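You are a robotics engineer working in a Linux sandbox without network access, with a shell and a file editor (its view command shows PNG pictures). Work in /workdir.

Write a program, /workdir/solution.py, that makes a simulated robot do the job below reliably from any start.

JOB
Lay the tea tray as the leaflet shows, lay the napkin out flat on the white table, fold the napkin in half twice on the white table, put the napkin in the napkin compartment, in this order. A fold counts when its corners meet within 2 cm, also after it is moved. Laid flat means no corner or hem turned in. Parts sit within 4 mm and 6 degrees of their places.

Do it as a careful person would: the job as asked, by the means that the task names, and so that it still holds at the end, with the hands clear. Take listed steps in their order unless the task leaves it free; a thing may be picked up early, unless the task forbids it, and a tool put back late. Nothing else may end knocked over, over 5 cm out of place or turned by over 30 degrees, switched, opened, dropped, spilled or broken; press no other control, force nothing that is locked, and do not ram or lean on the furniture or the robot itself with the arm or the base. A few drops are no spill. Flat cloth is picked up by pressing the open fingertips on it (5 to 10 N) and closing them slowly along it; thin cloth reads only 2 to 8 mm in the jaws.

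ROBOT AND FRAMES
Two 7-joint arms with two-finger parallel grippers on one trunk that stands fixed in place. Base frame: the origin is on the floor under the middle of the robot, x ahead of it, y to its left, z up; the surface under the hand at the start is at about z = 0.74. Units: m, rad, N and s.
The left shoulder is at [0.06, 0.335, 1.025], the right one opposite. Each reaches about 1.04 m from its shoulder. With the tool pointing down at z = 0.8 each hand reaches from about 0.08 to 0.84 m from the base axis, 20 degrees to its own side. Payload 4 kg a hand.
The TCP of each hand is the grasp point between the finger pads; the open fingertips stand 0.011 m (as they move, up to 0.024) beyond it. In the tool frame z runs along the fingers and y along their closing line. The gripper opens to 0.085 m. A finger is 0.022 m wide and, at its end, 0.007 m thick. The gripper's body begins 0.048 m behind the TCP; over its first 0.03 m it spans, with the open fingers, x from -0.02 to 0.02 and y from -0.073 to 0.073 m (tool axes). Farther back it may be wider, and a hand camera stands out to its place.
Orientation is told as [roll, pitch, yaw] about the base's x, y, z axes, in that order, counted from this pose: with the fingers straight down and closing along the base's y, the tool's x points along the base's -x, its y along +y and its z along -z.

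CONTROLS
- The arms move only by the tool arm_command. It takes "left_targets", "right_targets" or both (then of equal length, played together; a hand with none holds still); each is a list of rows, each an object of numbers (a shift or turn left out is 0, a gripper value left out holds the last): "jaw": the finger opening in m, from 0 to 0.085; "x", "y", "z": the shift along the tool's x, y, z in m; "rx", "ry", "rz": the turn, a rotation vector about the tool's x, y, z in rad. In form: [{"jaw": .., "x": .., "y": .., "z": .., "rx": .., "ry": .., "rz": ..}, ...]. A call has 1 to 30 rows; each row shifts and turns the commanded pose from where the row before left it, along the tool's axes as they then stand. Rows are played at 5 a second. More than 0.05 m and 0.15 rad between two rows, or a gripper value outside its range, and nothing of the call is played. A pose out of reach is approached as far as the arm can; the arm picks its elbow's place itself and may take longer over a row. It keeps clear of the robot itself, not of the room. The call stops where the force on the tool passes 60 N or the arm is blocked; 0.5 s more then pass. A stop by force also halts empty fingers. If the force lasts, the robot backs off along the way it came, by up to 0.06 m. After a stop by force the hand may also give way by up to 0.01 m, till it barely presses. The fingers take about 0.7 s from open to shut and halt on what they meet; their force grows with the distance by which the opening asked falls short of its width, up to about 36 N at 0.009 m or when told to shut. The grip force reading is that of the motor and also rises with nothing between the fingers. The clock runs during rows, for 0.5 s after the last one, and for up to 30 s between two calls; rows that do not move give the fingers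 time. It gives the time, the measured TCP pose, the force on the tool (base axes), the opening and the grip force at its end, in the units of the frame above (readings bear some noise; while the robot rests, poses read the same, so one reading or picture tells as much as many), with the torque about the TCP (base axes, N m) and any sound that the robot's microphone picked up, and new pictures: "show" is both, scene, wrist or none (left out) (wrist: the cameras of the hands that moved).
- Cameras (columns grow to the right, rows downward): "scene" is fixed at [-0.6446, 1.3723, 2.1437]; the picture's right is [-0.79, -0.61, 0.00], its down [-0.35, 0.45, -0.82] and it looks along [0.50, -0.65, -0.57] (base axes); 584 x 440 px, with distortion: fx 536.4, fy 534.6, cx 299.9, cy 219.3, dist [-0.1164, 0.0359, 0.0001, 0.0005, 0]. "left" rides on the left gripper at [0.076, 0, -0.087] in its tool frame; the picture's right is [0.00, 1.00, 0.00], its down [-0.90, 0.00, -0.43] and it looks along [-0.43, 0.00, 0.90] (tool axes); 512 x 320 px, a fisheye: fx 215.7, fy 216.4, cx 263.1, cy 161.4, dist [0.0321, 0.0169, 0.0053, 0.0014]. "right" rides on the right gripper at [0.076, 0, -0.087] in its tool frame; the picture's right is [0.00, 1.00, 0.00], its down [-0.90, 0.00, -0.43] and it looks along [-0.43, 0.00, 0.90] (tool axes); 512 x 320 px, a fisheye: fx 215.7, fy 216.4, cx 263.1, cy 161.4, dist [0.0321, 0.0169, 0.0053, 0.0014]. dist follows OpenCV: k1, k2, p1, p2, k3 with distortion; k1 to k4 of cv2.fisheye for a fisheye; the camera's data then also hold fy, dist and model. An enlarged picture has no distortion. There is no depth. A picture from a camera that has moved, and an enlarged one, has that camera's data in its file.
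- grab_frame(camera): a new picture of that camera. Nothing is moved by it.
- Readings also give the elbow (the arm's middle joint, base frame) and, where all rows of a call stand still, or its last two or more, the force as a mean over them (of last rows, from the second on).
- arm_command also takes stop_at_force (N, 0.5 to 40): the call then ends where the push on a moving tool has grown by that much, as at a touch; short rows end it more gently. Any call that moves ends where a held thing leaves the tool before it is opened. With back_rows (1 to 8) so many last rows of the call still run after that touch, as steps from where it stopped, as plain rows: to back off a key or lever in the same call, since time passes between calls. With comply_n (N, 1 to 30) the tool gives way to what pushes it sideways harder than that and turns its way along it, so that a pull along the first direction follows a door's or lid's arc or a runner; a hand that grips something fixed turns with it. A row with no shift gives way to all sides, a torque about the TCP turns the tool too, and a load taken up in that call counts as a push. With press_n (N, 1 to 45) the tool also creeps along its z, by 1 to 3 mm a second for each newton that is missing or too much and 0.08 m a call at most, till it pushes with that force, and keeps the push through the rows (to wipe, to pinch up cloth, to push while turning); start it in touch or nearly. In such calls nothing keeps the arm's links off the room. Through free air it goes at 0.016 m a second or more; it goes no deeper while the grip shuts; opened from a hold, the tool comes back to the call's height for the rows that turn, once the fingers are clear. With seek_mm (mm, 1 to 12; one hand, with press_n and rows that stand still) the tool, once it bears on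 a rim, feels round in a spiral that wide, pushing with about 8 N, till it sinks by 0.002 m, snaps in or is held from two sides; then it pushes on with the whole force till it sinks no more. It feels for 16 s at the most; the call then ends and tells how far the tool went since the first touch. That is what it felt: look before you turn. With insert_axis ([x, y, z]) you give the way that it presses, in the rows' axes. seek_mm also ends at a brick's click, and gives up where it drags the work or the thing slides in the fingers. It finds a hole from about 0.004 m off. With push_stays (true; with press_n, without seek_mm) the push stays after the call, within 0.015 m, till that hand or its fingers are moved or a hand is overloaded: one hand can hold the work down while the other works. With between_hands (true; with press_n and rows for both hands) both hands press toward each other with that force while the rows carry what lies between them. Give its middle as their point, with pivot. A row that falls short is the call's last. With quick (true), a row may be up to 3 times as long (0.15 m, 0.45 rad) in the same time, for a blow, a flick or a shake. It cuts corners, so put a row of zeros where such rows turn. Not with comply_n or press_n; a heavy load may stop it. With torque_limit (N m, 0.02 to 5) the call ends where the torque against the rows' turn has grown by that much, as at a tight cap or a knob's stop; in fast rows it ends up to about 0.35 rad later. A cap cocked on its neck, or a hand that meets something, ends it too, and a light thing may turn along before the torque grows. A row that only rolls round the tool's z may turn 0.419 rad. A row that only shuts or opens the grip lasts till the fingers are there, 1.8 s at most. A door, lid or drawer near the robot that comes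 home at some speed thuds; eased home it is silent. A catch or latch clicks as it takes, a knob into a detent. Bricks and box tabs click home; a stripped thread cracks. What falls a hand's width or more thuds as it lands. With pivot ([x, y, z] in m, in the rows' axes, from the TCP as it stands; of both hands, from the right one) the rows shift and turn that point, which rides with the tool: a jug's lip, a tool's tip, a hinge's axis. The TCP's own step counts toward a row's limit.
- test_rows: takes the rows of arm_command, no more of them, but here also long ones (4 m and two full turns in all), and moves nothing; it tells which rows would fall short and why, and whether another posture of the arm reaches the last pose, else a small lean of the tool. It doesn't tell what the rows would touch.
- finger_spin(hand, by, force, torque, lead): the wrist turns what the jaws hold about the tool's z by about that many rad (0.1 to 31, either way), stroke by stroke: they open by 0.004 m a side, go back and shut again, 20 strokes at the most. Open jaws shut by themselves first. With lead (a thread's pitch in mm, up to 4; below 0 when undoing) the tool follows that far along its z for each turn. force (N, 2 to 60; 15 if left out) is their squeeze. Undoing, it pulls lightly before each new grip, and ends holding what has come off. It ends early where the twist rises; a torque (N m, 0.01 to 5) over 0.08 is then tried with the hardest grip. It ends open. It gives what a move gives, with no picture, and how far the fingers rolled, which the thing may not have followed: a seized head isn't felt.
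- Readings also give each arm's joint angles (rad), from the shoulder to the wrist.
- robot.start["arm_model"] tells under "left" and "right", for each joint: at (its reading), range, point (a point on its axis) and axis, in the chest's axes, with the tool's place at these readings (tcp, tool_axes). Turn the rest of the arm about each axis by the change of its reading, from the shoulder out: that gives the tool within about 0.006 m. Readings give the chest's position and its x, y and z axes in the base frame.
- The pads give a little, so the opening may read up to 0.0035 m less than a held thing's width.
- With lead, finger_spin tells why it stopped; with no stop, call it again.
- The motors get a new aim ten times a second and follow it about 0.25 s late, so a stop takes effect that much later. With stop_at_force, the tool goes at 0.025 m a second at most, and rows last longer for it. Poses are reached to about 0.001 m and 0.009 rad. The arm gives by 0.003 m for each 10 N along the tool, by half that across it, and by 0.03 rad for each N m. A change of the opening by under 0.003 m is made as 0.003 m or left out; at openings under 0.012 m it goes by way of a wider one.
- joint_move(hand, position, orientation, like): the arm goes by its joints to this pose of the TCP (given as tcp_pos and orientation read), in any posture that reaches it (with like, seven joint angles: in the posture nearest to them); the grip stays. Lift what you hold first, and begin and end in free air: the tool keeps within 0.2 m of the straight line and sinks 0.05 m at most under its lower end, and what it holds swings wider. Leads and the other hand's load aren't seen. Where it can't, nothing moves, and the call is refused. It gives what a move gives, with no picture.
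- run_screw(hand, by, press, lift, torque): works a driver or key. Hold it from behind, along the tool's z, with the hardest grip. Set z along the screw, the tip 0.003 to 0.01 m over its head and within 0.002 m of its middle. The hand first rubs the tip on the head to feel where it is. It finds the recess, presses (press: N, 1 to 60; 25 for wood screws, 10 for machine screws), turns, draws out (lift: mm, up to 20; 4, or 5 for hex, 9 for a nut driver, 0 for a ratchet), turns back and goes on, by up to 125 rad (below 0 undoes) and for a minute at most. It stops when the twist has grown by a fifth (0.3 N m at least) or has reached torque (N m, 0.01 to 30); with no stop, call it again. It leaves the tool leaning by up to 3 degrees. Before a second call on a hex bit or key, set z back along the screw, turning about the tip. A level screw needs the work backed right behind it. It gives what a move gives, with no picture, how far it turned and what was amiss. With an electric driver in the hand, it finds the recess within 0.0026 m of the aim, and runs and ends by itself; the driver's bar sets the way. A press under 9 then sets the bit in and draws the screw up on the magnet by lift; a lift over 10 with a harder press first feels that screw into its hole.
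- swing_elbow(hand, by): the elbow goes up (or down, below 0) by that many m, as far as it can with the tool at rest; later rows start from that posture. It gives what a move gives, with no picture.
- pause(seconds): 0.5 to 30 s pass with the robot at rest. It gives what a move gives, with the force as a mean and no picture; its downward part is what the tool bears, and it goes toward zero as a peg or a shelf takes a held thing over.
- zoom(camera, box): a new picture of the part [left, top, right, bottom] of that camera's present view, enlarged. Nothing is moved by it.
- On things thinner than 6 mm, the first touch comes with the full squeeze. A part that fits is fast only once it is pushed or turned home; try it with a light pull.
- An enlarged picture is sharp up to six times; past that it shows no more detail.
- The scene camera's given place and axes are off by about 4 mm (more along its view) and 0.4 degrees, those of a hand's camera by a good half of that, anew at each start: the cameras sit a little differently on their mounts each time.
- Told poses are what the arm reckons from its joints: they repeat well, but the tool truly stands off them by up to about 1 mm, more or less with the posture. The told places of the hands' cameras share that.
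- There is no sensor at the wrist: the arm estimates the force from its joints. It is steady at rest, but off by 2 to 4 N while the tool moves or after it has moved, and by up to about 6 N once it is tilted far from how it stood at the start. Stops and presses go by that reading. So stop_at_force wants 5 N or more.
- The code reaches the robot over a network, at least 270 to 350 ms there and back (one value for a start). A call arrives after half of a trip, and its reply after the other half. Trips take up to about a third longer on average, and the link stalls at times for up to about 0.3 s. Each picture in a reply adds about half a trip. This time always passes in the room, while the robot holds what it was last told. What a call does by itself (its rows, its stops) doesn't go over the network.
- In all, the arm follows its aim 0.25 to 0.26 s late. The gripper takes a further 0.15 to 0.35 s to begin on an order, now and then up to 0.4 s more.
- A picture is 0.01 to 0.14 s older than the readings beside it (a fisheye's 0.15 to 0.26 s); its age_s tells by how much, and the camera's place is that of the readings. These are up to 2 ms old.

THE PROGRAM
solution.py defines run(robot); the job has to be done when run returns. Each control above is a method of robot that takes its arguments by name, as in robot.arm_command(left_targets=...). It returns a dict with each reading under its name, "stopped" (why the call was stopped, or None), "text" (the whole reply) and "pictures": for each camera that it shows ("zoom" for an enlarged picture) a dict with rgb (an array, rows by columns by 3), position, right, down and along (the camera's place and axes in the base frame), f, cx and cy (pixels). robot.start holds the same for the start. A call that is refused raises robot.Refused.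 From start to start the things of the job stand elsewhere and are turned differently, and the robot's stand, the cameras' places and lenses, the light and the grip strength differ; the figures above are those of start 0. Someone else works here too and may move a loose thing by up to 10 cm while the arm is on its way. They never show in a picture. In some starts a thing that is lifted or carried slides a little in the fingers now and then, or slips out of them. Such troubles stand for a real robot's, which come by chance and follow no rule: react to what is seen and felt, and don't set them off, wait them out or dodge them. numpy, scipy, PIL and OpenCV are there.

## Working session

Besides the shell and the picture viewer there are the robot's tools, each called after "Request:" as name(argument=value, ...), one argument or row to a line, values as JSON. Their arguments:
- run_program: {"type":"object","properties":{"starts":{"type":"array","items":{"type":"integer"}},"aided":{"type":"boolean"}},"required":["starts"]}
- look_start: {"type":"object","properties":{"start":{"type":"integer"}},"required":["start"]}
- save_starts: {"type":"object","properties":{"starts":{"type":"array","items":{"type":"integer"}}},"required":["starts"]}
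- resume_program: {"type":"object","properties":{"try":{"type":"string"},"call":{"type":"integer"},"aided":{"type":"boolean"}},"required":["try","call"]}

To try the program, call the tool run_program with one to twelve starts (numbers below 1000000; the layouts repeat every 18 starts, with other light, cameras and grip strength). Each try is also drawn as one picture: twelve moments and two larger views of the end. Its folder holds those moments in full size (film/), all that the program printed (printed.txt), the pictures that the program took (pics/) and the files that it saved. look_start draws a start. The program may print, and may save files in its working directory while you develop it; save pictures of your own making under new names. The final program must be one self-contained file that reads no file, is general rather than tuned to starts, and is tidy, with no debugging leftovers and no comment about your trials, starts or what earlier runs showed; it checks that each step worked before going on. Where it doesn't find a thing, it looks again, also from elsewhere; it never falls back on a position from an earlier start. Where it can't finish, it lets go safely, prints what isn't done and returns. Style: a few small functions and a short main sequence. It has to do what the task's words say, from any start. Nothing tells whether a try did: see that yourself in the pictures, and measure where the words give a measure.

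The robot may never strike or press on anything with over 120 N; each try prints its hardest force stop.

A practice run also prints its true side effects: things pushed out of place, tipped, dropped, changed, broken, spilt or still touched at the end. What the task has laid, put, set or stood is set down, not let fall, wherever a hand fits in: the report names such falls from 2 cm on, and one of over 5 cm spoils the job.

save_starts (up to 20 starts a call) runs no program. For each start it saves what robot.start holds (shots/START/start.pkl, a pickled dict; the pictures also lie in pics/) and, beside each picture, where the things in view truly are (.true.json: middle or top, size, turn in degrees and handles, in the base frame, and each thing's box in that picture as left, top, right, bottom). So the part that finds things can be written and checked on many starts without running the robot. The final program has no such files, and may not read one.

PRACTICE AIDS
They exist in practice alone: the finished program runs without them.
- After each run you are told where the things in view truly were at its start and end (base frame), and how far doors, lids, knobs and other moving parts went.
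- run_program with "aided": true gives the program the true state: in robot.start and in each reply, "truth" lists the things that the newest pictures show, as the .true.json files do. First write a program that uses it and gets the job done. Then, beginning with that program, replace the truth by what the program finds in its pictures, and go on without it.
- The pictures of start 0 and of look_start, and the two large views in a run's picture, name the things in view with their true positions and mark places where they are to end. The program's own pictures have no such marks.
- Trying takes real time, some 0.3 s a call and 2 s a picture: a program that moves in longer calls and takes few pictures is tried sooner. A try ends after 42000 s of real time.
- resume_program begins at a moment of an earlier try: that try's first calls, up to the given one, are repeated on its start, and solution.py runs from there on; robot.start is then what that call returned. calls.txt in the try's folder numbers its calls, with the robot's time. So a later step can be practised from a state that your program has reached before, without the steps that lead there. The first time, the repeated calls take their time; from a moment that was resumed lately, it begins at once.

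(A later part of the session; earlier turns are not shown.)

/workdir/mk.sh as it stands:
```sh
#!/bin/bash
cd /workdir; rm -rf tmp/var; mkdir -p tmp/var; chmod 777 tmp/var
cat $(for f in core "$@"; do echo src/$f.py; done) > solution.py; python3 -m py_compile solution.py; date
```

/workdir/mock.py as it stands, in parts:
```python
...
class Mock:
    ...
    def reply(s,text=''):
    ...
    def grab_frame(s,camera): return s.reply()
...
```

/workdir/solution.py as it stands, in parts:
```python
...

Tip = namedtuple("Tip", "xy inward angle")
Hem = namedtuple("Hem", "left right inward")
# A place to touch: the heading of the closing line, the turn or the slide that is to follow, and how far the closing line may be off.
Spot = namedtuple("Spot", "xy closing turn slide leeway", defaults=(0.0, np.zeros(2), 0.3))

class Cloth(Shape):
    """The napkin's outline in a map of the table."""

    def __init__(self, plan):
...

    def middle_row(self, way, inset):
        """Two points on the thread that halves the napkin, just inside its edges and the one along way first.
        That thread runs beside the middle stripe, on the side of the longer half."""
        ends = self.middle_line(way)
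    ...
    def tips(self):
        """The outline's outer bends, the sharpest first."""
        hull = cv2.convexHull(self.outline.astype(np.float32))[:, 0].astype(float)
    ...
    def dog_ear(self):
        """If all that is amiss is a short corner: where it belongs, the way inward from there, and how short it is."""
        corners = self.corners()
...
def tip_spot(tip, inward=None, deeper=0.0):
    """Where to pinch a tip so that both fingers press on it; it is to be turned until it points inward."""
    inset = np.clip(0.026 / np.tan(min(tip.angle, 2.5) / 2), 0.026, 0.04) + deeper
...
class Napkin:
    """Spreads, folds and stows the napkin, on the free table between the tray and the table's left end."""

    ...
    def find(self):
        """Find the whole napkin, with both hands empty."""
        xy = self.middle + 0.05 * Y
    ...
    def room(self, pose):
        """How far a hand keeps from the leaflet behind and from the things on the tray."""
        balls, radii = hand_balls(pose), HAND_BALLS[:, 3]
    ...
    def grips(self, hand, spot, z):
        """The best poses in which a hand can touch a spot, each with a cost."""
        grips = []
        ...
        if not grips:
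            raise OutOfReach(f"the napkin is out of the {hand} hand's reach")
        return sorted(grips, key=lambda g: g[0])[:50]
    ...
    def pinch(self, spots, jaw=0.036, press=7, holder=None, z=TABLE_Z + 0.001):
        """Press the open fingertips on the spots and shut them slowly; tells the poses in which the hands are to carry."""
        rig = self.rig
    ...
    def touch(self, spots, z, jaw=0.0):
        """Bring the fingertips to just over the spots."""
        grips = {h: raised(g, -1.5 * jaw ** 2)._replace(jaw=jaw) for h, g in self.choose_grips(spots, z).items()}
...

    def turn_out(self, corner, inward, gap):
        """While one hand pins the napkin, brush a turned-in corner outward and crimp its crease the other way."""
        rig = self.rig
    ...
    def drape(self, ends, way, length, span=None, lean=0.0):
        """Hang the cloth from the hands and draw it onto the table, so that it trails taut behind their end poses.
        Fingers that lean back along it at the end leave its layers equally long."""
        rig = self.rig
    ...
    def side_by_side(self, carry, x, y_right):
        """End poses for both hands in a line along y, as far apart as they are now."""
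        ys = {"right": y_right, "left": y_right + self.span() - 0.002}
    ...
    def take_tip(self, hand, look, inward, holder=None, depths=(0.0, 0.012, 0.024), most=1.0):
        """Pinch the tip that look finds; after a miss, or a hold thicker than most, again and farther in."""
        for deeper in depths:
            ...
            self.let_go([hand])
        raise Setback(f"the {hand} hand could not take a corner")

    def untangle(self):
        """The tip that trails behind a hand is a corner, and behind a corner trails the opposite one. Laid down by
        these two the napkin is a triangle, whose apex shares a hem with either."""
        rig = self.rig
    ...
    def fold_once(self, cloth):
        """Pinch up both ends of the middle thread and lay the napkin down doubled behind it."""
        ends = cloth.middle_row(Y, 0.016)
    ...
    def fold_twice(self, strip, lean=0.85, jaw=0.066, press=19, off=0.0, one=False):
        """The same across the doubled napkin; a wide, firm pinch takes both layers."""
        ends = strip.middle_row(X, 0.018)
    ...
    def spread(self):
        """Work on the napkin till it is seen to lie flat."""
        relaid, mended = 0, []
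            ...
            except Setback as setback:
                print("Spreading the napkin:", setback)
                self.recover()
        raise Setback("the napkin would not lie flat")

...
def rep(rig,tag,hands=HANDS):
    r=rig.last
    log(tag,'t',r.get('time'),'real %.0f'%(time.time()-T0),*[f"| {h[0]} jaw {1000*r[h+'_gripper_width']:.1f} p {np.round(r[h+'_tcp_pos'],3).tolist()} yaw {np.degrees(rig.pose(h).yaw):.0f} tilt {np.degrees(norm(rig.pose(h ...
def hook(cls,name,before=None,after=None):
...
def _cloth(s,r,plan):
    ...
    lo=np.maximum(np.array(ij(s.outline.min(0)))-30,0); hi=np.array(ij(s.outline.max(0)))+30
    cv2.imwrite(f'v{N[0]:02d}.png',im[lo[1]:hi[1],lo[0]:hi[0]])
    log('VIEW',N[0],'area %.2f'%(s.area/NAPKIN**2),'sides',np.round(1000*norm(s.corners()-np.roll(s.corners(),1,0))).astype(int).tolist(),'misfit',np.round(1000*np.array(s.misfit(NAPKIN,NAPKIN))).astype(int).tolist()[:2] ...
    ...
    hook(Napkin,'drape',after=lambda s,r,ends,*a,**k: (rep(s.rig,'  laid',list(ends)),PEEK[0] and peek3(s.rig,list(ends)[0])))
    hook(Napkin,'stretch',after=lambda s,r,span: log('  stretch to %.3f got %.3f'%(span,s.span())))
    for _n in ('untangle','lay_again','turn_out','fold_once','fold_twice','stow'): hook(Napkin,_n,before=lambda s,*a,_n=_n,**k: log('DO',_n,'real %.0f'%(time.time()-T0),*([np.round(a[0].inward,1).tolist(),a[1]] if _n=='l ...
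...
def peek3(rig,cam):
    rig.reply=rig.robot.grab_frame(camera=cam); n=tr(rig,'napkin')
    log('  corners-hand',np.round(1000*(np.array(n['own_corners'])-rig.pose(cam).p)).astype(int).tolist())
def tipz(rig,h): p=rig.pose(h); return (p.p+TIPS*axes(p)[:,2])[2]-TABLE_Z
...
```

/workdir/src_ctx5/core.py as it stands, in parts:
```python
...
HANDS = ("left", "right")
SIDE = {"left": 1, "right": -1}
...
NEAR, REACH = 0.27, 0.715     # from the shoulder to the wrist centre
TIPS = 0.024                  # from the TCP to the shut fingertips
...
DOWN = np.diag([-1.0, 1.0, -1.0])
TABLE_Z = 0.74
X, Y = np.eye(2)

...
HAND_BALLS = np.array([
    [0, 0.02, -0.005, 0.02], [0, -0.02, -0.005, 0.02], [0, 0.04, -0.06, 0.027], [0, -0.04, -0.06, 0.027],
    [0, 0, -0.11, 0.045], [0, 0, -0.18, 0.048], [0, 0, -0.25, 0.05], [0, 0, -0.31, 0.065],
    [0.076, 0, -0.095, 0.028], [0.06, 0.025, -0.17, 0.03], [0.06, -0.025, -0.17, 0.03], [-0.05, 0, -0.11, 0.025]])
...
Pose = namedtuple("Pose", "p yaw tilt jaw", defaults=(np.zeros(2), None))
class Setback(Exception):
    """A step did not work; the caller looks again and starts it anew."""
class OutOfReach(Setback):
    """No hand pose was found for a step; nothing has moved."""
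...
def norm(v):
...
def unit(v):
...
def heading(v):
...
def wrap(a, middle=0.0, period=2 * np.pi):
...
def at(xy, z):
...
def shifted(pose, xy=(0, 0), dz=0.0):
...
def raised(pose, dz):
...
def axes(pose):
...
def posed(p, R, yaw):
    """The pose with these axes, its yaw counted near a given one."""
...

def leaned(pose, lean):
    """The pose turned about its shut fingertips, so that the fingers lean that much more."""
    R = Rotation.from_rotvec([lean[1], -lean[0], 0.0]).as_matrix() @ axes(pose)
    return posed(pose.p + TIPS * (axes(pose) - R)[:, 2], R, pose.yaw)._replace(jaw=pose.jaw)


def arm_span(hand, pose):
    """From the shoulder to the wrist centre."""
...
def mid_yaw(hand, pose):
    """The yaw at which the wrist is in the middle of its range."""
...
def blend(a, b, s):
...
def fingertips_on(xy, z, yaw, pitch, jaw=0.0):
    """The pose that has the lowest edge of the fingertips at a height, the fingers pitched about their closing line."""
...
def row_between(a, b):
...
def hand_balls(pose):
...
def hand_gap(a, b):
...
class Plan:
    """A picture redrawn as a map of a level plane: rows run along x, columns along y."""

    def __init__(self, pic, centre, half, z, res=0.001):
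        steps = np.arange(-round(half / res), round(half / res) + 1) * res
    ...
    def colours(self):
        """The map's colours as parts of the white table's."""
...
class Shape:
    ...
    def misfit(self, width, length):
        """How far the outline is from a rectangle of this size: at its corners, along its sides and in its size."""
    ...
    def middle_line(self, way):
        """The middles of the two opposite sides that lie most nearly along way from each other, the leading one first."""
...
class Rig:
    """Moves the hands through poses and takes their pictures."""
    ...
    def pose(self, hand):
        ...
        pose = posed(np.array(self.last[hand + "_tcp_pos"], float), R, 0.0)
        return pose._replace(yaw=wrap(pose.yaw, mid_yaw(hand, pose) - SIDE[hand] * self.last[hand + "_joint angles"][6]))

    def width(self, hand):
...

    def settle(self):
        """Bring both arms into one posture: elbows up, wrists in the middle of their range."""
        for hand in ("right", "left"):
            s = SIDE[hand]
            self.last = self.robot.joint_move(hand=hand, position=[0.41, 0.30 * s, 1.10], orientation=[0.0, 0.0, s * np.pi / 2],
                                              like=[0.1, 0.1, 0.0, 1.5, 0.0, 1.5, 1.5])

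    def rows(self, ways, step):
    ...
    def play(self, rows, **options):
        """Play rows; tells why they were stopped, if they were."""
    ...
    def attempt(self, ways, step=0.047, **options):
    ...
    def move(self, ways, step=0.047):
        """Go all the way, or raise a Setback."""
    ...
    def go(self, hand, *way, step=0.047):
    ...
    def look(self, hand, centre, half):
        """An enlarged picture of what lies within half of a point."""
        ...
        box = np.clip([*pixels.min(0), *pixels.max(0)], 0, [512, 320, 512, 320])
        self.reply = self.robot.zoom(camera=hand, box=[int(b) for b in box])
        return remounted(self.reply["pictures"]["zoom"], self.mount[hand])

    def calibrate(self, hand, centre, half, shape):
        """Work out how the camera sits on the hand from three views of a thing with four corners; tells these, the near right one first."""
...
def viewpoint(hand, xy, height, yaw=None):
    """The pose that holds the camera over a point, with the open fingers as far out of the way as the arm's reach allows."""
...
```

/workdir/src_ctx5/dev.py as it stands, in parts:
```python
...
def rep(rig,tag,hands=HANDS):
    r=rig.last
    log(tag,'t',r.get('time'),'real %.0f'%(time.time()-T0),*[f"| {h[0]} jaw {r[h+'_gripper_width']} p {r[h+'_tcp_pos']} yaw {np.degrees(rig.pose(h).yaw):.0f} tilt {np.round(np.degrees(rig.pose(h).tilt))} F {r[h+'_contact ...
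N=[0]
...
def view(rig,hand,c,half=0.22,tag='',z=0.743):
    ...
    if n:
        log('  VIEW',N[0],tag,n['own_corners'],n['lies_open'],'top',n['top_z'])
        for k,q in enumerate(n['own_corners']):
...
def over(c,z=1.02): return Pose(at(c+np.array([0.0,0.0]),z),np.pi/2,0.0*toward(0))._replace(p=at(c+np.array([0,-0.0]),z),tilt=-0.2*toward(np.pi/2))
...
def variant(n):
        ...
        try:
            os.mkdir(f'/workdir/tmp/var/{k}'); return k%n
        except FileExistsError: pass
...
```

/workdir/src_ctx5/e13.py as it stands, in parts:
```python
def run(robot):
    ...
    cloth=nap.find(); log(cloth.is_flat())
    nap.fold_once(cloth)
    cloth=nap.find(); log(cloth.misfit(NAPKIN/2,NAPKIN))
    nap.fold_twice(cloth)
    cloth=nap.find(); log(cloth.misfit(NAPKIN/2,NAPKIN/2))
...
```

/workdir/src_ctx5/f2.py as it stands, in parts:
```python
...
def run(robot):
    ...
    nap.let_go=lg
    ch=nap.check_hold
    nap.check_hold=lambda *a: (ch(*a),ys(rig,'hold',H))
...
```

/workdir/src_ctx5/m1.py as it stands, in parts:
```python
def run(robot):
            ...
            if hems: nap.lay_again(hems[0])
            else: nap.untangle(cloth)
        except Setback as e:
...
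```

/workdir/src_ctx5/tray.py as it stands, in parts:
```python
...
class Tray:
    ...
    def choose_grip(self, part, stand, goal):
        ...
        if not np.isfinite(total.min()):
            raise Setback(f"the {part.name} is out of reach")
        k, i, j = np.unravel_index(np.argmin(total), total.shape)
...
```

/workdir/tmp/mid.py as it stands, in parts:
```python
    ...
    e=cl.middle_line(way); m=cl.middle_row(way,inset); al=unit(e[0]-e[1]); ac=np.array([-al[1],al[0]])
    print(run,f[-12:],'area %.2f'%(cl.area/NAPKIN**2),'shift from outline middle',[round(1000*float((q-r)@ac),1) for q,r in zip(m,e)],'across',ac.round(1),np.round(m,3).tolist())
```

View /workdir/tmp/a.png

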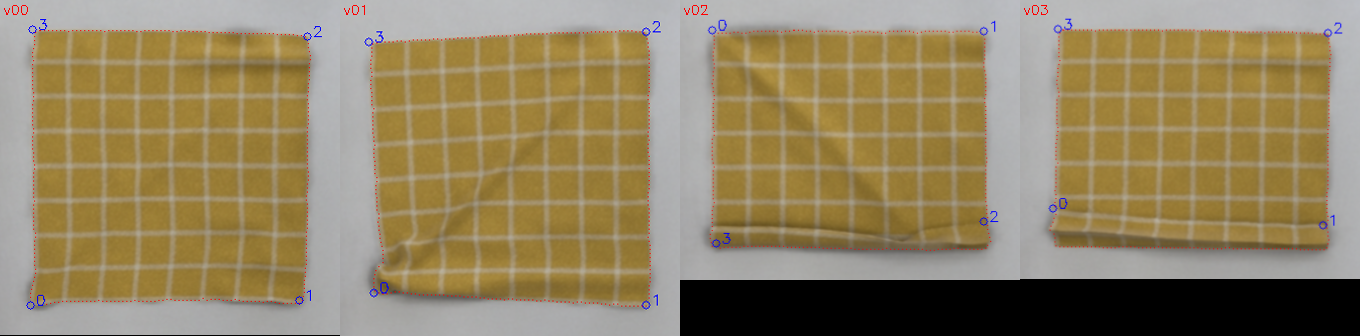

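```bash
cd /workdir
python3 - <<'E'
import re
s=open('src/core.py').read()
s=s.replace('''def leaned(pose, lean):
    """The pose turned about its shut fingertips, so that the fingers lean that much more."""
    R = Rotation.from_rotvec([lean[1], -lean[0], 0.0]).as_matrix() @ axes(pose)
    return posed(pose.p + TIPS * (axes(pose) - R)[:, 2], R, pose.yaw)._replace(jaw=pose.jaw)
''','''def fingertips(pose):
    return pose.p + TIPS * axes(pose)[:, 2]


def leaned(pose, lean):
    """The pose turned about its shut fingertips, so that the fingers lean that much more."""
    R = Rotation.from_rotvec([lean[1], -lean[0], 0.0]).as_matrix() @ axes(pose)
    return posed(fingertips(pose) - TIPS * R[:, 2], R, pose.yaw)._replace(jaw=pose.jaw)


def opened(pose, jaw):
    """The pose with the fingers opened; if one of them lies lower, it stays where it is."""
    R = axes(pose)
    return pose._replace(p=pose.p + R[:, 1] * np.clip(2 * R[2, 1], -1, 1) * jaw / 2 + R[:, 2] * 1.5 * jaw ** 2, jaw=jaw)
''')
s=s.replace('''    def settle(self):
        """Bring both arms into one posture: elbows up, wrists in the middle of their range."""
        for hand in ("right", "left"):
            s = SIDE[hand]
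            self.last = self.robot.joint_move(hand=hand, position=[0.41, 0.30 * s, 1.10], orientation=[0.0, 0.0, s * np.pi / 2],
                                              like=[0.1, 0.1, 0.0, 1.5, 0.0, 1.5, 1.5])
''','''    def settle(self, leeway=0.0):
        """Bring the arms into their usual posture, elbows up and wrists unwound, unless they are that near it."""
        for hand in ("right", "left"):
            s = SIDE[hand]
            if abs(np.array(self.last[hand + "_joint angles"]) - POSTURE)[1:6].max() >= leeway:
                try:
                    self.last = self.robot.joint_move(hand=hand, position=[0.41, 0.30 * s, 1.10], orientation=[0.0, 0.0, s * np.pi / 2], like=POSTURE)
                except self.robot.Refused as refusal:
                    print("Settling the arms:", refusal)
''')
s=s.replace('''TABLE_Z = 0.74
''','''POSTURE = [0.1, 0.1, 0.0, 1.5, 0.0, 1.5, 1.5]
TABLE_Z = 0.74
''')
open('src/core.py','w').write(s)
E
cat > src/cloth.py <<'E'


# ---------------------------------------------------------------- seeing the napkin

NAPKIN = 0.274                # the length of a hem
STRIPE = 0.0048               # the width of the check's white stripes

Tip = namedtuple("Tip", "xy inward angle")
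Hem = namedtuple("Hem", "left right inward")


class Cloth(Shape):
    """The napkin's outline in a map of the table."""

    def __init__(self, plan):
        r, g, b = plan.colours().transpose(2, 0, 1)
        super().__init__(plan, (b < 0.83 * r) & (g - b > 0.58 * (r - b)) & (g - b < 0.9 * (r - b)) & (r > 0.25), "napkin")
        self.plan, self.whiteness = plan, b / (r + 1e-6)
        self.share = self.area / NAPKIN ** 2

    def tip_at(self, xy, radius=0.03):
        near = self.inside[norm(self.inside - xy) < radius]
        return Tip(xy, unit(near.mean(0) - xy), 2 * len(near) * self.cell / radius ** 2)

    def tips(self):
        """The outline's outer bends, the sharpest first."""
        hull = cv2.convexHull(self.outline.astype(np.float32))[:, 0].astype(float)
        tips = []
        for tip in sorted(map(self.tip_at, hull), key=lambda t: t.angle):
            if all(norm(tip.xy - t.xy) > (0.04 if t.angle < 1.8 else 0.02) for t in tips):
                tips.append(tip)
        return tips

    def tip_far_from(self, xy):
        return self.tip_at(self.outline[np.argmax(norm(self.outline - xy))])

    def hems(self):
        """Pairs of tips that may have a hem between them, each with how unlike a whole hem they look."""
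        hems = []
        for a, b in permutations([t for t in self.tips() if 0.6 < t.angle < 2.6], 2):
            along, length = unit(a.xy - b.xy), norm(a.xy - b.xy)
            inward = np.array([along[1], -along[0]])
            inward *= np.sign((self.centre - a.xy) @ inward)
            beyond = -((self.outline - a.xy) @ inward).min()
            if 0.2 < length < 0.31 and beyond < 0.025 and along[1] > -0.5:
                hems.append((abs(a.angle - 1.57) + abs(b.angle - 1.57) + abs(length - NAPKIN) / 0.04 + beyond / 0.03, Hem(a.xy, b.xy, inward)))
        return hems

    def is_flat(self):
        return all(np.less(self.misfit(NAPKIN, NAPKIN), [0.007, 0.009, 0.012]))

    def dog_ear(self):
        """If all that is amiss is a short corner: where it belongs, the way inward from there, and how short it is."""
        corners = self.corners()
        gaps = [norm(self.outline - c).min() for c in corners]
        if 0.007 <= max(gaps) < 0.045 and self.misfit(NAPKIN, NAPKIN)[2] < 0.014 and self.share > 0.88:
            corner = corners[np.argmax(gaps)]
            return corner, unit(corners.mean(0) - corner), max(gaps)

    def middle_row(self, way, inset):
        """Two points on the thread that halves the napkin, just inside its edges and the one along way first.
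        That thread runs beside the middle stripe, on the side of the longer half."""
        ends = self.middle_line(way)
        along = unit(ends[0] - ends[1])
        across = np.array([-along[1], along[0]])
        offsets, stripes, halves = np.linspace(-0.016, 0.016, 65), [], []
        for xy in (ends[0] - inset * along, ends[1] + inset * along):
            patch = xy + offsets[:, None, None] * across + 1.25 * offsets[16:-16, None] * along
            cells = np.round((patch - self.plan.xy[0, 0]) / self.plan.res).astype(int).clip(0, len(self.whiteness) - 1)
            profile = np.convolve(np.median(self.whiteness[cells[..., 0], cells[..., 1]], 1), np.hanning(15), "same")
            stripes.append(xy + offsets[np.argmax(profile)] * across)
            reach = (self.inside[abs((self.inside - xy) @ along) < 0.005] - stripes[-1]) @ across
            halves.append([reach.max(initial=0), -reach.min(initial=0)])
        halves = np.max(halves, 0)
        shift = np.clip(halves.max() - NAPKIN / 2, -STRIPE / 2, STRIPE / 2) * np.sign(halves[0] - halves[1])
        return [xy + shift * across for xy in stripes]

    def overhang(self, way):
        """For layers that run along way from a crease: how far the longest reaches past half a hem, the point where it does, and the layers' way."""
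        corners = self.corners()
        a, b = corners[np.argsort(corners @ way)[:2]]
        out = unit([(a - b)[1], (b - a)[0]])
        out *= np.sign(out @ way)
        reach = (self.outline - a) @ out
        return reach.max() - NAPKIN / 2, self.outline[np.argmax(reach)], out


# ---------------------------------------------------------------- handling the napkin

ONE_LAYER, TWO_LAYERS, ALL_LAYERS = 0.0011, 0.0026, 0.004   # the least that the jaws read on them
STILL = {"z": 1e-4}

# A place to touch: the heading of the closing line, the turn or the slide that is to follow, and how far the closing line may be off.
Spot = namedtuple("Spot", "xy closing turn slide leeway", defaults=(0.0, np.zeros(2), 0.3))


def tip_spot(tip, inward, deeper):
    """Where to pinch a tip so that both fingers press on it; it is to be turned until it points inward."""
    inset = np.clip(0.026 / np.tan(min(tip.angle, 2.5) / 2), 0.026, 0.04) + deeper
    return Spot(tip.xy + inset * tip.inward, heading(tip.inward) + np.pi / 2, wrap(heading(inward) - heading(tip.inward)))


def slope(length, last=0.012):
    """The way (how far before its end, how high) on which hanging cloth is drawn onto the table."""
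    return [(length + 0.08, length + 0.017), (length + 0.012, length - 0.008), (0.052, last + 0.02), (0, last)]


def comb(run, last=0.012):
    """The same from beyond the table's edge, which combs out what is turned under at the trailing hem."""
    return [(run - 0.08, 0.29), (run + 0.045, 0.29), (run + 0.045, 0.17), (run - 0.05, 0.11), (run - 0.15, 0.045), (0, last)]


class Hands:
    """The ways in which the two hands work on cloth."""

    def __init__(self, rig, tray):
        self.rig, self.tray = rig, tray

    def parked(self, hand):
        return Pose(np.array([0.42, 0.58 if hand == "left" else self.tray[1] - 0.08, 1.0]), SIDE[hand] * np.pi, jaw=0.085)

    def clear(self):
        """Take the empty hands up and aside."""
        rig = self.rig
        rig.attempt({h: [raised(rig.pose(h), max(0, TABLE_Z + 0.17 - rig.pose(h).p[2])), self.parked(h)] for h in HANDS})
        rig.settle(0.9)

    def room(self, pose):
        """How far a hand keeps from the leaflet behind and from the things on the tray."""
        balls, radii = hand_balls(pose), HAND_BALLS[:, 3]
        leaflet = 0.82 * (self.tray[0] + 0.18 - balls[:, 0]) + 0.57 * (balls[:, 2] - TABLE_Z)
        low, high = at(self.tray + [0.07, -0.1], 0), at(self.tray + [0.135, 0.1], TABLE_Z + 0.105)
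        return (np.minimum(leaflet, norm(balls - np.clip(balls, low, high))) - radii).min()

    def grips(self, hand, spot, z, yaw=None):
        """The best poses in which a hand can touch a spot, each with a cost."""
        turns = [(wrap(spot.closing + np.pi / 2, 0, np.pi) + off * spot.leeway + k * np.pi, abs(off) * (spot.leeway > 0))
                 for off in np.linspace(-1, 1, 5 if spot.leeway else 1) for k in range(-2, 3)]
        grips = []
        for turn, off in turns if yaw is None else [(yaw, 0)]:
            for pitch in np.radians(np.arange(-40, 41, 4)):
                pose = fingertips_on(spot.xy, z, turn, pitch)
                twist = abs(turn - mid_yaw(hand, pose)), abs(turn + spot.turn - mid_yaw(hand, pose))
                if (twist[0] < 2.8 or yaw is not None) and all(NEAR < norm(arm_span(hand, p)) < REACH and self.room(p) > 0.005 for p in (pose, shifted(pose, spot.slide))):
                    grips.append((0.5 * abs(pitch) + pitch ** 2 + off + 0.03 * twist[0] + 3 * max(0, twist[1] - 2.5), pose))
        if not grips:
            raise OutOfReach(f"the napkin is out of the {hand} hand's reach")
        return sorted(grips, key=lambda g: g[0])[:50]

    def choose_grips(self, spots, z, holder=None, yaws=None):
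        options = {h: self.grips(h, s, z, yaws and yaws[h]) for h, s in spots.items()}
        if holder:
            options[holder] = [(0, self.rig.pose(holder))]
        if len(options) == 1:
            return {h: grips[0][1] for h, grips in options.items()}
        pairs = [(a[0] + b[0] + 40 * max(0, 0.02 - hand_gap(a[1], b[1])), a[1], b[1]) for a in options["left"] for b in options["right"]]
        best = dict(zip(HANDS, min(pairs, key=lambda p: p[0])[1:]))
        return {h: best[h] for h in spots}

    def touch(self, spots, z, jaw=0.0):
        """Bring the fingertips to just over the spots."""
        grips = {h: raised(g, -1.5 * jaw ** 2)._replace(jaw=jaw) for h, g in self.choose_grips(spots, z).items()}
        self.rig.move({h: [raised(g, 0.08), raised(g, 0.015), g] for h, g in grips.items()})
        return grips

    def lift_off(self, hands, height=0.08):
        self.rig.attempt({h: [raised(self.rig.pose(h), height)] for h in hands})

    def pinch(self, spots, jaw=0.036, press=7, holder=None, z=TABLE_Z + 0.001):
        """Press the open fingertips on the spots and shut them slowly; tells the poses in which the hands are to carry."""
        rig = self.rig
        grips = self.choose_grips(spots, z, holder)
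        places = {**{h: rig.pose(h) for h in HANDS if h == holder}, **grips}
        span = places["left"].p - places["right"].p if len(places) == 2 else np.zeros(3)
        rows, ways = {}, {}
        for hand, grip in grips.items():
            R = axes(grip)
            touch = grip._replace(p=grip.p + R[:, 2] * 1.3 * jaw ** 2, jaw=jaw)
            aside = SIDE[hand] * unit(span)[:2]
            ways[hand] = [shifted(touch, 0.05 * aside, 0.13), raised(touch, 0.05), raised(touch, 0.012), raised(touch, 0.001)]
            give = -R[:2, 1] @ aside * jaw / 16
            rows[hand] = [STILL] * 6 + [{**STILL, "jaw": float(j), "y": float(give)} for j in np.linspace(jaw, 0, 9)[1:]] + [STILL] * 2
        rig.move(ways)
        rig.play(rows, press_n=press)
        self.lift_off(grips, 0.03)
        return {h: Pose(rig.pose(h).p, wrap(spots[h].closing + np.pi / 2, grips[h].yaw, np.pi) + spots[h].turn) for h in grips}

    def press_open(self, hands, way, jaw, slide):
        """Press the shut fingertips down and iron the cloth by opening them, while the hands slide along way."""
        rows = {}
        for hand in hands:
            along = float(axes(self.rig.pose(hand))[:2, 1] @ way)
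            first = min(slide, jaw / 2)
            rows[hand] = ([STILL] * 5 + [{**STILL, "jaw": float(j), "y": along * first / 8} for j in np.linspace(0, jaw, 9)[1:]]
                          + [{**STILL, "y": along * (slide - first) / 4}] * 4)
        self.rig.play(rows, press_n=7.5)
        self.lift_off(hands)

    def check_hold(self, hands, least=ONE_LAYER):
        for hand in hands:
            if not least <= self.rig.width(hand) < 0.02:
                raise Setback(f"the {hand} hand has no proper hold of the napkin")

    def span(self):
        return norm(fingertips(self.rig.pose("left")) - fingertips(self.rig.pose("right")))

    def side_by_side(self, carry, x, y_right):
        """End poses for both hands in a line along y, as far apart as they are now."""
        ys = {"right": y_right, "left": y_right + self.span() - 0.002}
        return {h: pose._replace(p=np.array([x, ys[h], 0])) for h, pose in carry.items()}

    def stretch(self, span):
        """Part the hands up to this span, or till the cloth is taut; tells by how much."""
        rig, before = self.rig, self.span()
        away = unit(rig.pose("left").p - rig.pose("right").p)[:2]
        if span > before + 0.005 and rig.attempt({"left": [shifted(rig.pose("left"), away * (span - before))]}, step=0.01, stop_at_force=5):
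            rig.go("left", shifted(rig.pose("left"), -0.012 * away))
        self.check_hold(HANDS)
        return self.span() - before

    def hang(self, tops, lift):
        """Lift the cloth and take the hands to these poses; two keep their distance as they swing round."""
        starts = {h: raised(self.rig.pose(h), lift) for h in tops}
        ways = {h: [starts[h]] for h in tops}
        for s in (0.25, 0.5, 0.75) if len(tops) == 2 else ():
            poses = {h: blend(starts[h], tops[h], s) for h in HANDS}
            chord = (fingertips(poses["left"]) - fingertips(poses["right"]))[:2]
            for h in HANDS:
                ways[h].append(shifted(poses[h], SIDE[h] * unit(chord) * (self.span() - 0.002 - norm(chord)) / 2))
        self.rig.move({h: ways[h] + [tops[h]] for h in tops})
        self.check_hold(tops)

    def drape(self, ends, way, descent, span=None, lean=0.0):
        """Hang the cloth from the hands and draw it onto the table, so that it trails taut behind their end poses.
        Fingers that lean back along it as they come down leave its layers equally long."""
        paths = {h: [leaned(end._replace(p=at(end.p[:2] - back * way, TABLE_Z + TIPS + up)), -np.clip((0.11 - up) / 0.0875, 0, 1) * lean * way) for back, up in descent]
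                 for h, end in ends.items()}
        self.hang({h: path[0] for h, path in paths.items()}, descent[0][1] * (0.36 if len(ends) == 2 else 0.95))
        if span:
            gain = self.stretch(span)
            paths["left"] = [shifted(pose, gain * Y) for pose in paths["left"]]
        self.rig.move({h: path[1:] for h, path in paths.items()}, step=0.03)

    def let_go(self, hands, way=(0, 0)):
        """Open the fingers and draw them off the cloth."""
        ways = {}
        for hand in hands:
            pose = opened(self.rig.pose(hand), 0.03)
            clear = pose._replace(p=pose.p - 0.035 * axes(pose)[:, 2] + at(0.008 * np.array(way), 0))
            ways[hand] = [pose, shifted(pose, 0.002 * np.array(way)), clear, raised(clear, 0.05)]
        self.rig.move(ways)


class Napkin(Hands):
    """Spreads, folds and stows the napkin, on the free table between the tray and the table's left end."""

    def __init__(self, rig, tray):
        super().__init__(rig, tray)
        self.edge = tray[0] - 0.2
        self.front, self.back = self.edge + 0.03, min(tray[0] + 0.15, 0.7)
        self.right = tray[1] + 0.18
        self.middle = np.array([self.back - NAPKIN / 2, self.right + NAPKIN / 2])
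        self.compartment = tray - 0.06 * X
        self.last_hem = np.zeros(2)

    # ---- looking

    def see(self, hand, xy, half, z=TABLE_Z + 0.002):
        self.rig.go(hand, viewpoint(hand, xy, min(0.46, 0.1 + 1.4 * half), SIDE[hand] * np.pi))
        return Cloth(Plan(self.rig.look(hand, at(xy, z), half), xy, half * 1.1, z))

    def find(self):
        """Find the whole napkin, with both hands empty."""
        self.clear()
        for xy in self.middle + np.array([[0, 0.05], [0, 0.3], [-0.05, -0.2]]):
            try:
                cloth = self.see("left", xy, 0.3)
                return cloth if abs(cloth.outline - xy).max() < 0.29 else self.see("left", cloth.centre, 0.3)
            except Setback as setback:
                print("Looking for the napkin:", setback)
        raise Setback("the napkin was not found")

    def recover(self):
        """Lay down whatever the hands still hold, well inside the table."""
        rig = self.rig
        holding = [h for h in HANDS if ONE_LAYER <= rig.width(h) < 0.02]
        for hand in HANDS:
            if hand not in holding:
                rig.attempt({hand: [raised(rig.pose(hand), 0.002)._replace(jaw=max(0.04, rig.width(hand)))]})
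                rig.attempt({hand: [raised(rig.pose(hand), max(0, TABLE_Z + 0.17 - rig.pose(hand).p[2])), self.parked(hand)]})
        if holding:
            poses = {h: rig.pose(h) for h in holding}
            centre = np.mean([p.p for p in poses.values()], 0)
            if centre[2] > TABLE_Z + 0.08 or centre[1] < self.right - 0.02:
                shift = self.middle - centre[:2]
                rig.attempt({h: [raised(p, 0.03), shifted(p, shift, 0.03), shifted(p, shift + 0.05 * X, TABLE_Z + 0.045 - p.p[2])] for h, p in poses.items()})
            rig.attempt({h: [rig.pose(h)._replace(jaw=0.04), raised(rig.pose(h), 0.1)] for h in holding})

    # ---- spreading

    def take_tip(self, hand, look, inward, holder=None, depths=(0.0, 0.012, 0.024), most=0.02):
        """Pinch the tip that look finds; after a miss, or a hold thicker than most, again and farther in."""
        for deeper in depths:
            carry = self.pinch({hand: tip_spot(look(), inward, deeper)}, holder=holder)
            if ONE_LAYER <= self.rig.width(hand) < most:
                return carry
            self.rig.go(hand, raised(self.rig.pose(hand), -0.02))
            self.let_go([hand])
        raise Setback(f"the {hand} hand could not take a corner")

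    def untangle(self):
        """The tip that trails behind a hand is a corner, and behind a corner trails the opposite one. Laid down by
        these two the napkin is a triangle, whose apex shares a hem with either."""
        rig = self.rig
        end = np.array([np.clip(0.46, self.front + 0.09, self.back - 0.12), self.right + 0.4])

        def handiest():
            return min(self.find().tips(), key=lambda t: t.angle + 20 * max(0, self.right - t.xy[1], self.front - t.xy[0], t.xy[0] - self.back))

        def trailing():
            return self.see("right", end - 0.26 * Y, 0.19).tip_far_from(end)

        def apex():
            return self.see("left", base + 0.1 * X, 0.2).tip_far_from(base - X)

        for last in (False, False, True):
            self.drape({"left": self.take_tip("left", handiest, -Y)["left"]._replace(p=at(end, 0))}, Y, slope(0.35))
            if last or norm(trailing().xy - end) > 0.315:
                break
            self.let_go(["left"], Y)
        carry = {"left": rig.pose("left")._replace(tilt=np.zeros(2)), **self.take_tip("right", trailing, Y, "left")}
        ends = self.side_by_side(carry, max(self.front + 0.02, 0.35), self.right + 0.02)
        self.drape(ends, -X, slope(0.175), 0.325)
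        self.let_go(["left"], -X)
        base = (ends["left"].p + ends["right"].p)[:2] / 2
        carry = {"right": carry["right"]._replace(yaw=carry["right"].yaw + np.pi / 4)}
        carry.update(self.take_tip("left", apex, -X - Y, "right", (0.012, 0.034, 0.05), TWO_LAYERS))
        self.drape(self.side_by_side(carry, self.back, self.right + 0.027), X, comb(self.back - self.edge), 0.22)
        self.let_go(HANDS, X)
        self.last_hem = -X

    def lay_by(self, hem):
        """Pinch both ends of a hem, lay the napkin out behind it the same side up, and iron the pinches open."""
        along = unit(hem.left - hem.right)
        across = np.array([along[1], -along[0]])
        way, span = -np.sign(hem.inward @ across) * X, NAPKIN - 0.03
        x = self.back - 0.04 if way[0] > 0 else self.edge + 0.072
        carry = self.pinch({h: Spot(xy - 0.015 * SIDE[h] * along + 0.027 * hem.inward, heading(across), -heading(across)) for h, xy in zip(HANDS, hem)})
        self.last_hem = -way
        self.check_hold(HANDS)
        spots = {h: Spot(end.p[:2], 0.0, slide=0.025 * way) for h, end in self.side_by_side(carry, x, self.right + 0.015).items()}
        ends = self.choose_grips(spots, TABLE_Z + 0.001, yaws={h: carry[h].yaw for h in HANDS})
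        self.drape(ends, way, comb(x - self.edge, 0.022) if way[0] > 0 else slope(0.23, 0.022), span)
        poses = {h: self.rig.pose(h) for h in HANDS}
        self.rig.move({h: [shifted(p, -0.004 * way, -0.009), shifted(p, -0.016 * way, ends[h].p[2] - p.p[2])] for h, p in poses.items()}, step=0.008)
        self.press_open(HANDS, way, 0.036, 0.038)

    def lay_by_best_hem(self, cloth):
        """Lay the napkin out anew by the best hem in reach; tells whether there was one. The far hem and the right one let it be combed."""
        def cost(flaw, hem):
            along = unit(hem.left - hem.right)
            uncombed = hem.inward @ [along[1], -along[0]] > 0
            return flaw + (hem.inward @ self.last_hem > 0.7) + (cloth.share > 0.85) * uncombed * (0.7 + 0.2 * hem.inward[0]) + 3 * max(0, -along[1] - 0.25)

        for _, hem in sorted(cloth.hems(), key=lambda h: cost(*h)):
            try:
                self.lay_by(hem)
                return True
            except OutOfReach:
                self.recover()
        return False

    def turn_out(self, corner, inward, gap):
        """While one hand pins the napkin, brush a turned-in corner outward and crimp its crease the other way."""
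        rig = self.rig
        hand, other = HANDS if inward[1] < 0 else HANDS[::-1]
        slide = -(gap + 0.035) * inward
        start = corner + gap * inward - slide
        grip = self.touch({hand: Spot(start, heading(inward), slide=slide), other: Spot(start + 0.13 * inward, 0.0, leeway=1.5)}, TABLE_Z + 0.0042, 0.024)[hand]
        rig.play({other: [STILL] * 5}, press_n=10, push_stays=True)
        rig.attempt({hand: [grip, shifted(grip, slide)]}, step=0.008)
        give = float(axes(grip)[:2, 1] @ inward) * -0.0015
        rig.play({hand: [STILL] * 5 + [{"jaw": jaw, "y": give} for jaw in (0.021, 0.018, 0.015, 0.012)] + [STILL] * 3}, press_n=7)
        self.lift_off(HANDS)

    def spread(self):
        """Work on the napkin till it is seen to lie flat."""
        relaid, mended = 0, []
        for _ in range(SPREAD_TRIES):
            try:
                cloth = self.find()
                if cloth.is_flat():
                    return cloth
                ear = cloth.dog_ear()
                if ear and len(mended) < 4 and not any(norm(ear[0] - m[0]) < 0.08 and ear[2] > m[2] - 0.003 for m in mended):
                    mended.append(ear)
                    self.turn_out(*ear)
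                    continue
                relaid, mended = relaid + 1 + (cloth.share < 0.7), []
                if relaid > 7 or cloth.share < 0.42 or not self.lay_by_best_hem(cloth):
                    relaid = 0
                    self.untangle()
            except Setback as setback:
                print("Spreading the napkin:", setback)
                self.recover()
        raise Setback("the napkin would not lie flat")

    # ---- folding

    def fold_once(self, cloth):
        """Pinch up both ends of the middle thread and lay the napkin down doubled behind it."""
        ends = cloth.middle_row(Y, 0.016)
        closing = heading(ends[0] - ends[1]) - np.pi / 2
        carry = self.pinch({h: Spot(xy, closing, -closing, leeway=0) for h, xy in zip(HANDS, ends)}, jaw=0.04)
        self.check_hold(HANDS)
        self.drape(self.side_by_side(carry, np.clip(0.53, self.tray[0] - 0.03, self.tray[0] + 0.01), self.right + 0.016), X, slope(0.12))
        self.let_go(HANDS, X)
        strip = self.find()
        if strip.overhang(-X)[0] > 0.012 or abs(strip.share - 0.51) > 0.05:
            raise Setback("the corners do not meet after the first fold")
        return strip

    def fold_twice(self, strip):
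        """The same across the doubled napkin; a wide, firm pinch takes both layers."""
        rig = self.rig
        for press in (12, 15, 18):
            ends = strip.middle_row(X, 0.018)
            along = unit(ends[0] - ends[1])
            self.pinch({h: Spot(xy, heading(along) + np.pi / 2, leeway=0) for h, xy in zip(HANDS, ends)}, jaw=0.056, press=press)
            if all(TWO_LAYERS <= rig.width(h) < 0.02 for h in HANDS):
                break
            rig.move({h: [raised(rig.pose(h), TABLE_Z + 0.004 - fingertips(rig.pose(h))[2])] for h in HANDS})
            self.press_open(HANDS, Y, 0.066, 0.0)
            strip = self.find()
        self.check_hold(HANDS, TWO_LAYERS)
        shift = (max(self.right + 0.083, 0.1) - strip.centre[1]) * Y
        descent = [(0.217, 0.135), (0.149, 0.11), (0.079, 0.04), (0.027, 0.02), (0.012, 0.011), (0, 0.006)]
        self.drape({h: shifted(rig.pose(h), shift - 0.001 * SIDE[h] * along) for h in HANDS}, -Y, descent, lean=0.85)
        self.let_go(HANDS, -Y)
        return self.neaten(strip.centre + shift + 0.06 * Y, TABLE_Z)

    def iron(self, square, z):
        """Smooth the layers along the near edge, from the last crease toward the corners."""
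        corners = square.corners()
        crease, free = corners[np.argmax(corners @ [-1, -1])], corners[np.argmax(corners @ [-1, 1])]
        way = unit(free - crease)
        self.touch({"right": Spot(crease + 0.04 * way + 0.015 * X, heading(way), slide=0.04 * way, leeway=0)}, z + 0.006)
        self.press_open(["right"], way, 0.08, 0.04)

    def nudge(self, square, way, z):
        """Push in the layers that stick out at the corners."""
        excess, _, out = square.overhang(way)
        corners = square.corners()
        free, side = corners[np.argmax(corners @ [-1, 1])], -X + Y - way
        edge = free - 0.013 * side + out * ((square.outline - free) @ out).max()
        grip = self.touch({"right": Spot(edge + 0.014 * out, heading(out), slide=-0.025 * out, leeway=0)}, z + 0.0015)["right"]
        self.rig.play({"right": [STILL] * 3 + [row_between(grip, shifted(grip, -(excess + 0.009) / 8 * out))] * 8}, press_n=3)
        self.rig.attempt({"right": [shifted(self.rig.pose("right"), 0.012 * out, up) for up in (0.004, 0.08)]})

    def neaten(self, xy, z):
        """Bring the corners of the folded napkin together, and see that they meet."""
        self.clear()
        square = self.see("right", xy, 0.13, z + 0.005)
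        self.iron(square, z)
        for _ in range(4):
            square = self.see("right", xy, 0.13, z + 0.005)
            way = max((Y, -X), key=lambda w: square.overhang(w)[0])
            if square.overhang(way)[0] < SNUG or square.overhang(way)[0] > 0.03:
                break
            self.nudge(square, way, z)
        else:
            square = self.see("right", xy, 0.13, z + 0.005)
        if max(square.overhang(w)[0] for w in (Y, -X)) > LOOSE or square.share < 0.22:
            raise Setback("the corners of the folded napkin do not meet")
        return square

    def stow(self, square):
        """Scoop up the last crease and slide the napkin over the tray's rim."""
        rig = self.rig
        crease, hem = square.middle_line(-Y)
        inward = unit(hem - crease)

        def scoop(xy, up, way=Y, lean=0.8):
            return leaned(Pose(at(xy, TABLE_Z + TIPS + up + 0.007 * np.sin(lean)), heading(way) - 1.5 * np.pi), lean * way)

        before, under = opened(scoop(crease - 0.015 * inward, 0.0005, inward), 0.03), scoop(crease + 0.012 * inward, 0.0005, inward)
        rig.go("right", raised(before, 0.08), raised(before, 0.01), before)
        rig.go("right", *[opened(under, jaw) for jaw in (0.03, 0.024, 0.018, 0.012, 0.006, 0.0, 0.0)], step=0.007)
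        self.check_hold(["right"], ALL_LAYERS)
        x, y = self.compartment
        rig.go("right", scoop(crease - 0.01 * Y, 0.02), scoop((x, y + 0.17), 0.024), scoop((x, y + 0.01), 0.024),
               scoop((x, y - 0.04), 0.01, lean=0.7), scoop((x, y - 0.055), 0.007, lean=0.7), step=0.015)
        self.check_hold(["right"], ALL_LAYERS)
        self.let_go(["right"], -Y)
        square = self.neaten(self.compartment, FLOOR_Z)
        if (abs(square.outline - self.compartment) > [0.099, 0.112]).any():
            raise Setback("the napkin does not lie inside its compartment")


SPREAD_TRIES = 9
SNUG, LOOSE = 0.009, 0.013
E
cat > src/hooks.py <<'E'


# ---- development hooks
import time, os, builtins
T0=time.time(); N=[0]; RIG=[None]
FLOOR_Z=TABLE_Z+0.006
def log(*a):
    with open('log.txt','a') as f: builtins.print(*a,file=f)
def print(*a): log('PRINT',*a)
def tr(rig,name):
    t=[t for t in (getattr(rig,'reply',{}).get('truth') or rig.robot.start.get('truth') or []) if t['name']==name]
    return t[0] if t else None
def variant(n):
    for k in range(1000):
        try: os.mkdir(f'/workdir/tmp/var/{k}'); return k%n
        except FileExistsError: pass
def rep(rig,tag,hands=HANDS):
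    r=rig.last
    log(tag,'t',r.get('time'),'real %.0f'%(time.time()-T0),*[f"| {h[0]} jaw {1000*r[h+'_gripper_width']:.1f} p {np.round(r[h+'_tcp_pos'],3).tolist()} yaw {np.degrees(rig.pose(h).yaw):.0f} tilt {np.degrees(norm(rig.pose(h).tilt)):.0f} F {np.round(r[h+'_contact_force']).astype(int).tolist()}" for h in hands])
def hook(cls,name,before=None,after=None):
    f=getattr(cls,name)
    def g(self,*a,**k):
        if before: before(self,*a,**k)
        r=f(self,*a,**k)
        if after: after(self,r,*a,**k)
        return r
    setattr(cls,name,g)
hook(Rig,'__init__',after=lambda s,r,*a: RIG.__setitem__(0,s))
def _played(s,r,*a,**k):
    if r: log('  STOPPED',r[:110])
    for l in s.last['text'].split('\n'):
        if 'out of reach' in l: log('  REACH t',s.last['time'],l[:5],l[l.find('row'):][:160],s.last[l[:5].strip()+'_joint angles'] if l[:5].strip() in HANDS else '')
hook(Rig,'play',after=_played)
def corner_note(n):
    c=np.array(n['own_corners']); d=norm(c[:,None]-c[None])
    if d.max()<0.08:
        c=c[np.argsort(-c[:,2])]; e=np.round(1000*(c-c.mean(0))).astype(int)
        return 'SPREAD %.0f x %s y %s z %s'%(1000*d.max(),e[:,0].tolist(),e[:,1].tolist(),np.round(1000*(c[:,2]-TABLE_Z)).astype(int).tolist())
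    if n['lies_open']>0.4 and np.sort(d,1)[:,1].max()<0.05:
        pr=[(i,j) if c[i,2]>c[j,2] else (j,i) for i in range(4) for j in range(i) if d[i,j]<0.05]
        return 'PAIRS %s'%[np.round(1000*(c[i]-c[j])).astype(int).tolist() for i,j in pr]
    return 'open %.2f hems %s z %s'%(n['lies_open'],np.round(1000*norm(c-np.roll(c,1,0))).astype(int).tolist(),np.round(1000*(c[:,2]-TABLE_Z)).astype(int).tolist())
def _cloth(s,r,plan):
    im=np.ascontiguousarray(np.clip(plan.colours()[...,::-1]*170,0,255).astype(np.uint8))
    ij=lambda q:tuple(int(round(v)) for v in ((np.array(q[:2])-plan.xy[0,0])/plan.res)[::-1])
    for q in s.outline[::4]: cv2.circle(im,ij(q),0,(0,0,255))
    n=tr(RIG[0],'napkin')
    if n:
        for k,q in enumerate(n['own_corners']): cv2.circle(im,ij(q),4,(255,0,0),1); cv2.putText(im,str(k),tuple(np.add(ij(q),(5,0)).tolist()),0,0.5,(255,0,0))
    lo=np.maximum(np.array(ij(s.outline.min(0)))-30,0); hi=np.array(ij(s.outline.max(0)))+30
    cv2.imwrite(f'v{N[0]:02d}.png',im[lo[1]:hi[1],lo[0]:hi[0]])
    try:
        log('VIEW',N[0],'t',RIG[0].reply.get('time'),'area %.2f'%s.share,'sides',np.round(1000*norm(s.corners()-np.roll(s.corners(),1,0))).astype(int).tolist(),'misfit',np.round(1000*np.array(s.misfit(NAPKIN,NAPKIN))).astype(int).tolist()[:2],
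        'over %.0f %.0f'%(1000*s.overhang(-X)[0],1000*s.overhang(Y)[0]) if s.share<0.6 else '',corner_note(n) if n else '','top %.0f'%(1000*(n['top_z']-TABLE_Z)) if n else '')
    except Exception as e: log('VIEW',N[0],e)
    N[0]+=1
class _Spy:
    def __init__(s,robot): s.r=robot
    def __getattr__(s,k): return getattr(s.r,k)
    def zoom(s,**k):
        RIG[0].reply=s.r.zoom(**k); return RIG[0].reply
    def joint_move(s,**k):
        log('  settle',k['hand'],RIG[0].last[k['hand']+'_joint angles']); return s.r.joint_move(**k)
hook(Rig,'__init__',after=lambda s,r,robot: setattr(s,'robot',_Spy(robot)))
if 'Cloth' in globals():
    hook(Cloth,'__init__',after=_cloth)
    hook(Hands,'stretch',after=lambda s,r,span: log('  stretch to %.3f got %.3f'%(span,s.span())))
    for _n in ('untangle','lay_by','turn_out','fold_once','fold_twice','stow','iron','nudge'): hook(Napkin,_n,before=lambda s,*a,_n=_n,**k: log('DO',_n,'real %.0f'%(time.time()-T0),*([np.round(a[0].inward,1).tolist()] if _n=='lay_by' else [])))
    hook(Hands,'pinch',after=lambda s,r,spots,**k: rep(s.rig,'  pinched',list(spots)))
    hook(Hands,'check_hold',before=lambda s,hands,*a: a and rep(s.rig,'  holds',list(hands)))
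def peek3(rig,cam):
    rig.reply=rig.robot.grab_frame(camera=cam); n=tr(rig,'napkin')
    log('  corners-hand',np.round(1000*(np.array(n['own_corners'])-rig.pose(cam).p)).astype(int).tolist())
def peek(rig,tag,cam):
    rig.reply=rig.robot.grab_frame(camera=cam); n=tr(rig,'napkin'); log('  peek',tag,n and corner_note(n))
E
sed -i 's/        self.reply = self.robot.zoom(camera=hand, box=\[int(b) for b in box\])/        reply = self.robot.zoom(camera=hand, box=[int(b) for b in box])/; s/return remounted(self.reply\["pictures"\]/return remounted(reply["pictures"]/' src/core.py
cat > src/m4.py <<'E'
def run(robot):
    rig = Rig(robot)
    tray=np.array(tr(rig,'white table')['top'][:2])-[0.14,0.2]
    rig.settle()
    nap=Napkin(rig,tray)
    try:
        cloth=nap.spread()
        log('FLAT')
        rig.calibrate('left',at(cloth.centre,TABLE_Z+0.002),0.2,Cloth)
        cloth=nap.find()
        strip=nap.fold_once(cloth)
        nap.stow(nap.fold_twice(strip))
        log('DONE')
    except Setback as e:
        log('SETBACK',e)
    rep(rig,'end')
E
./mk.sh cloth hooks m4; sed -n 60,80p mock.py
```

```text
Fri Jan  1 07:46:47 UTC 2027
        cv2.fillPoly(im,[np.array([[256-k,256],[256,256-k],[256+k,256],[256,256+k]])],(150,110,30))
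        r['pictures']={'zoom':dict(rgb=im,position=o,right=np.array([0,-1.,0]),down=np.array([-1.,0,0]),along=np.array([0,0,-1.]),f=300,cx=256,cy=256)}; return r
if __name__=='__main__':
    import os,runpy
    os.makedirs('/workdir/tmp/mock',exist_ok=True); os.chdir('/workdir/tmp/mock')
    for st in sys.argv[1:]:
        if os.path.exists('log.txt'): os.remove('log.txt')
        print('== start',st); runpy.run_path('/workdir/solution.py')['run'](Mock(int(st)))
        if os.path.exists('log.txt'): print(open('log.txt').read())
```

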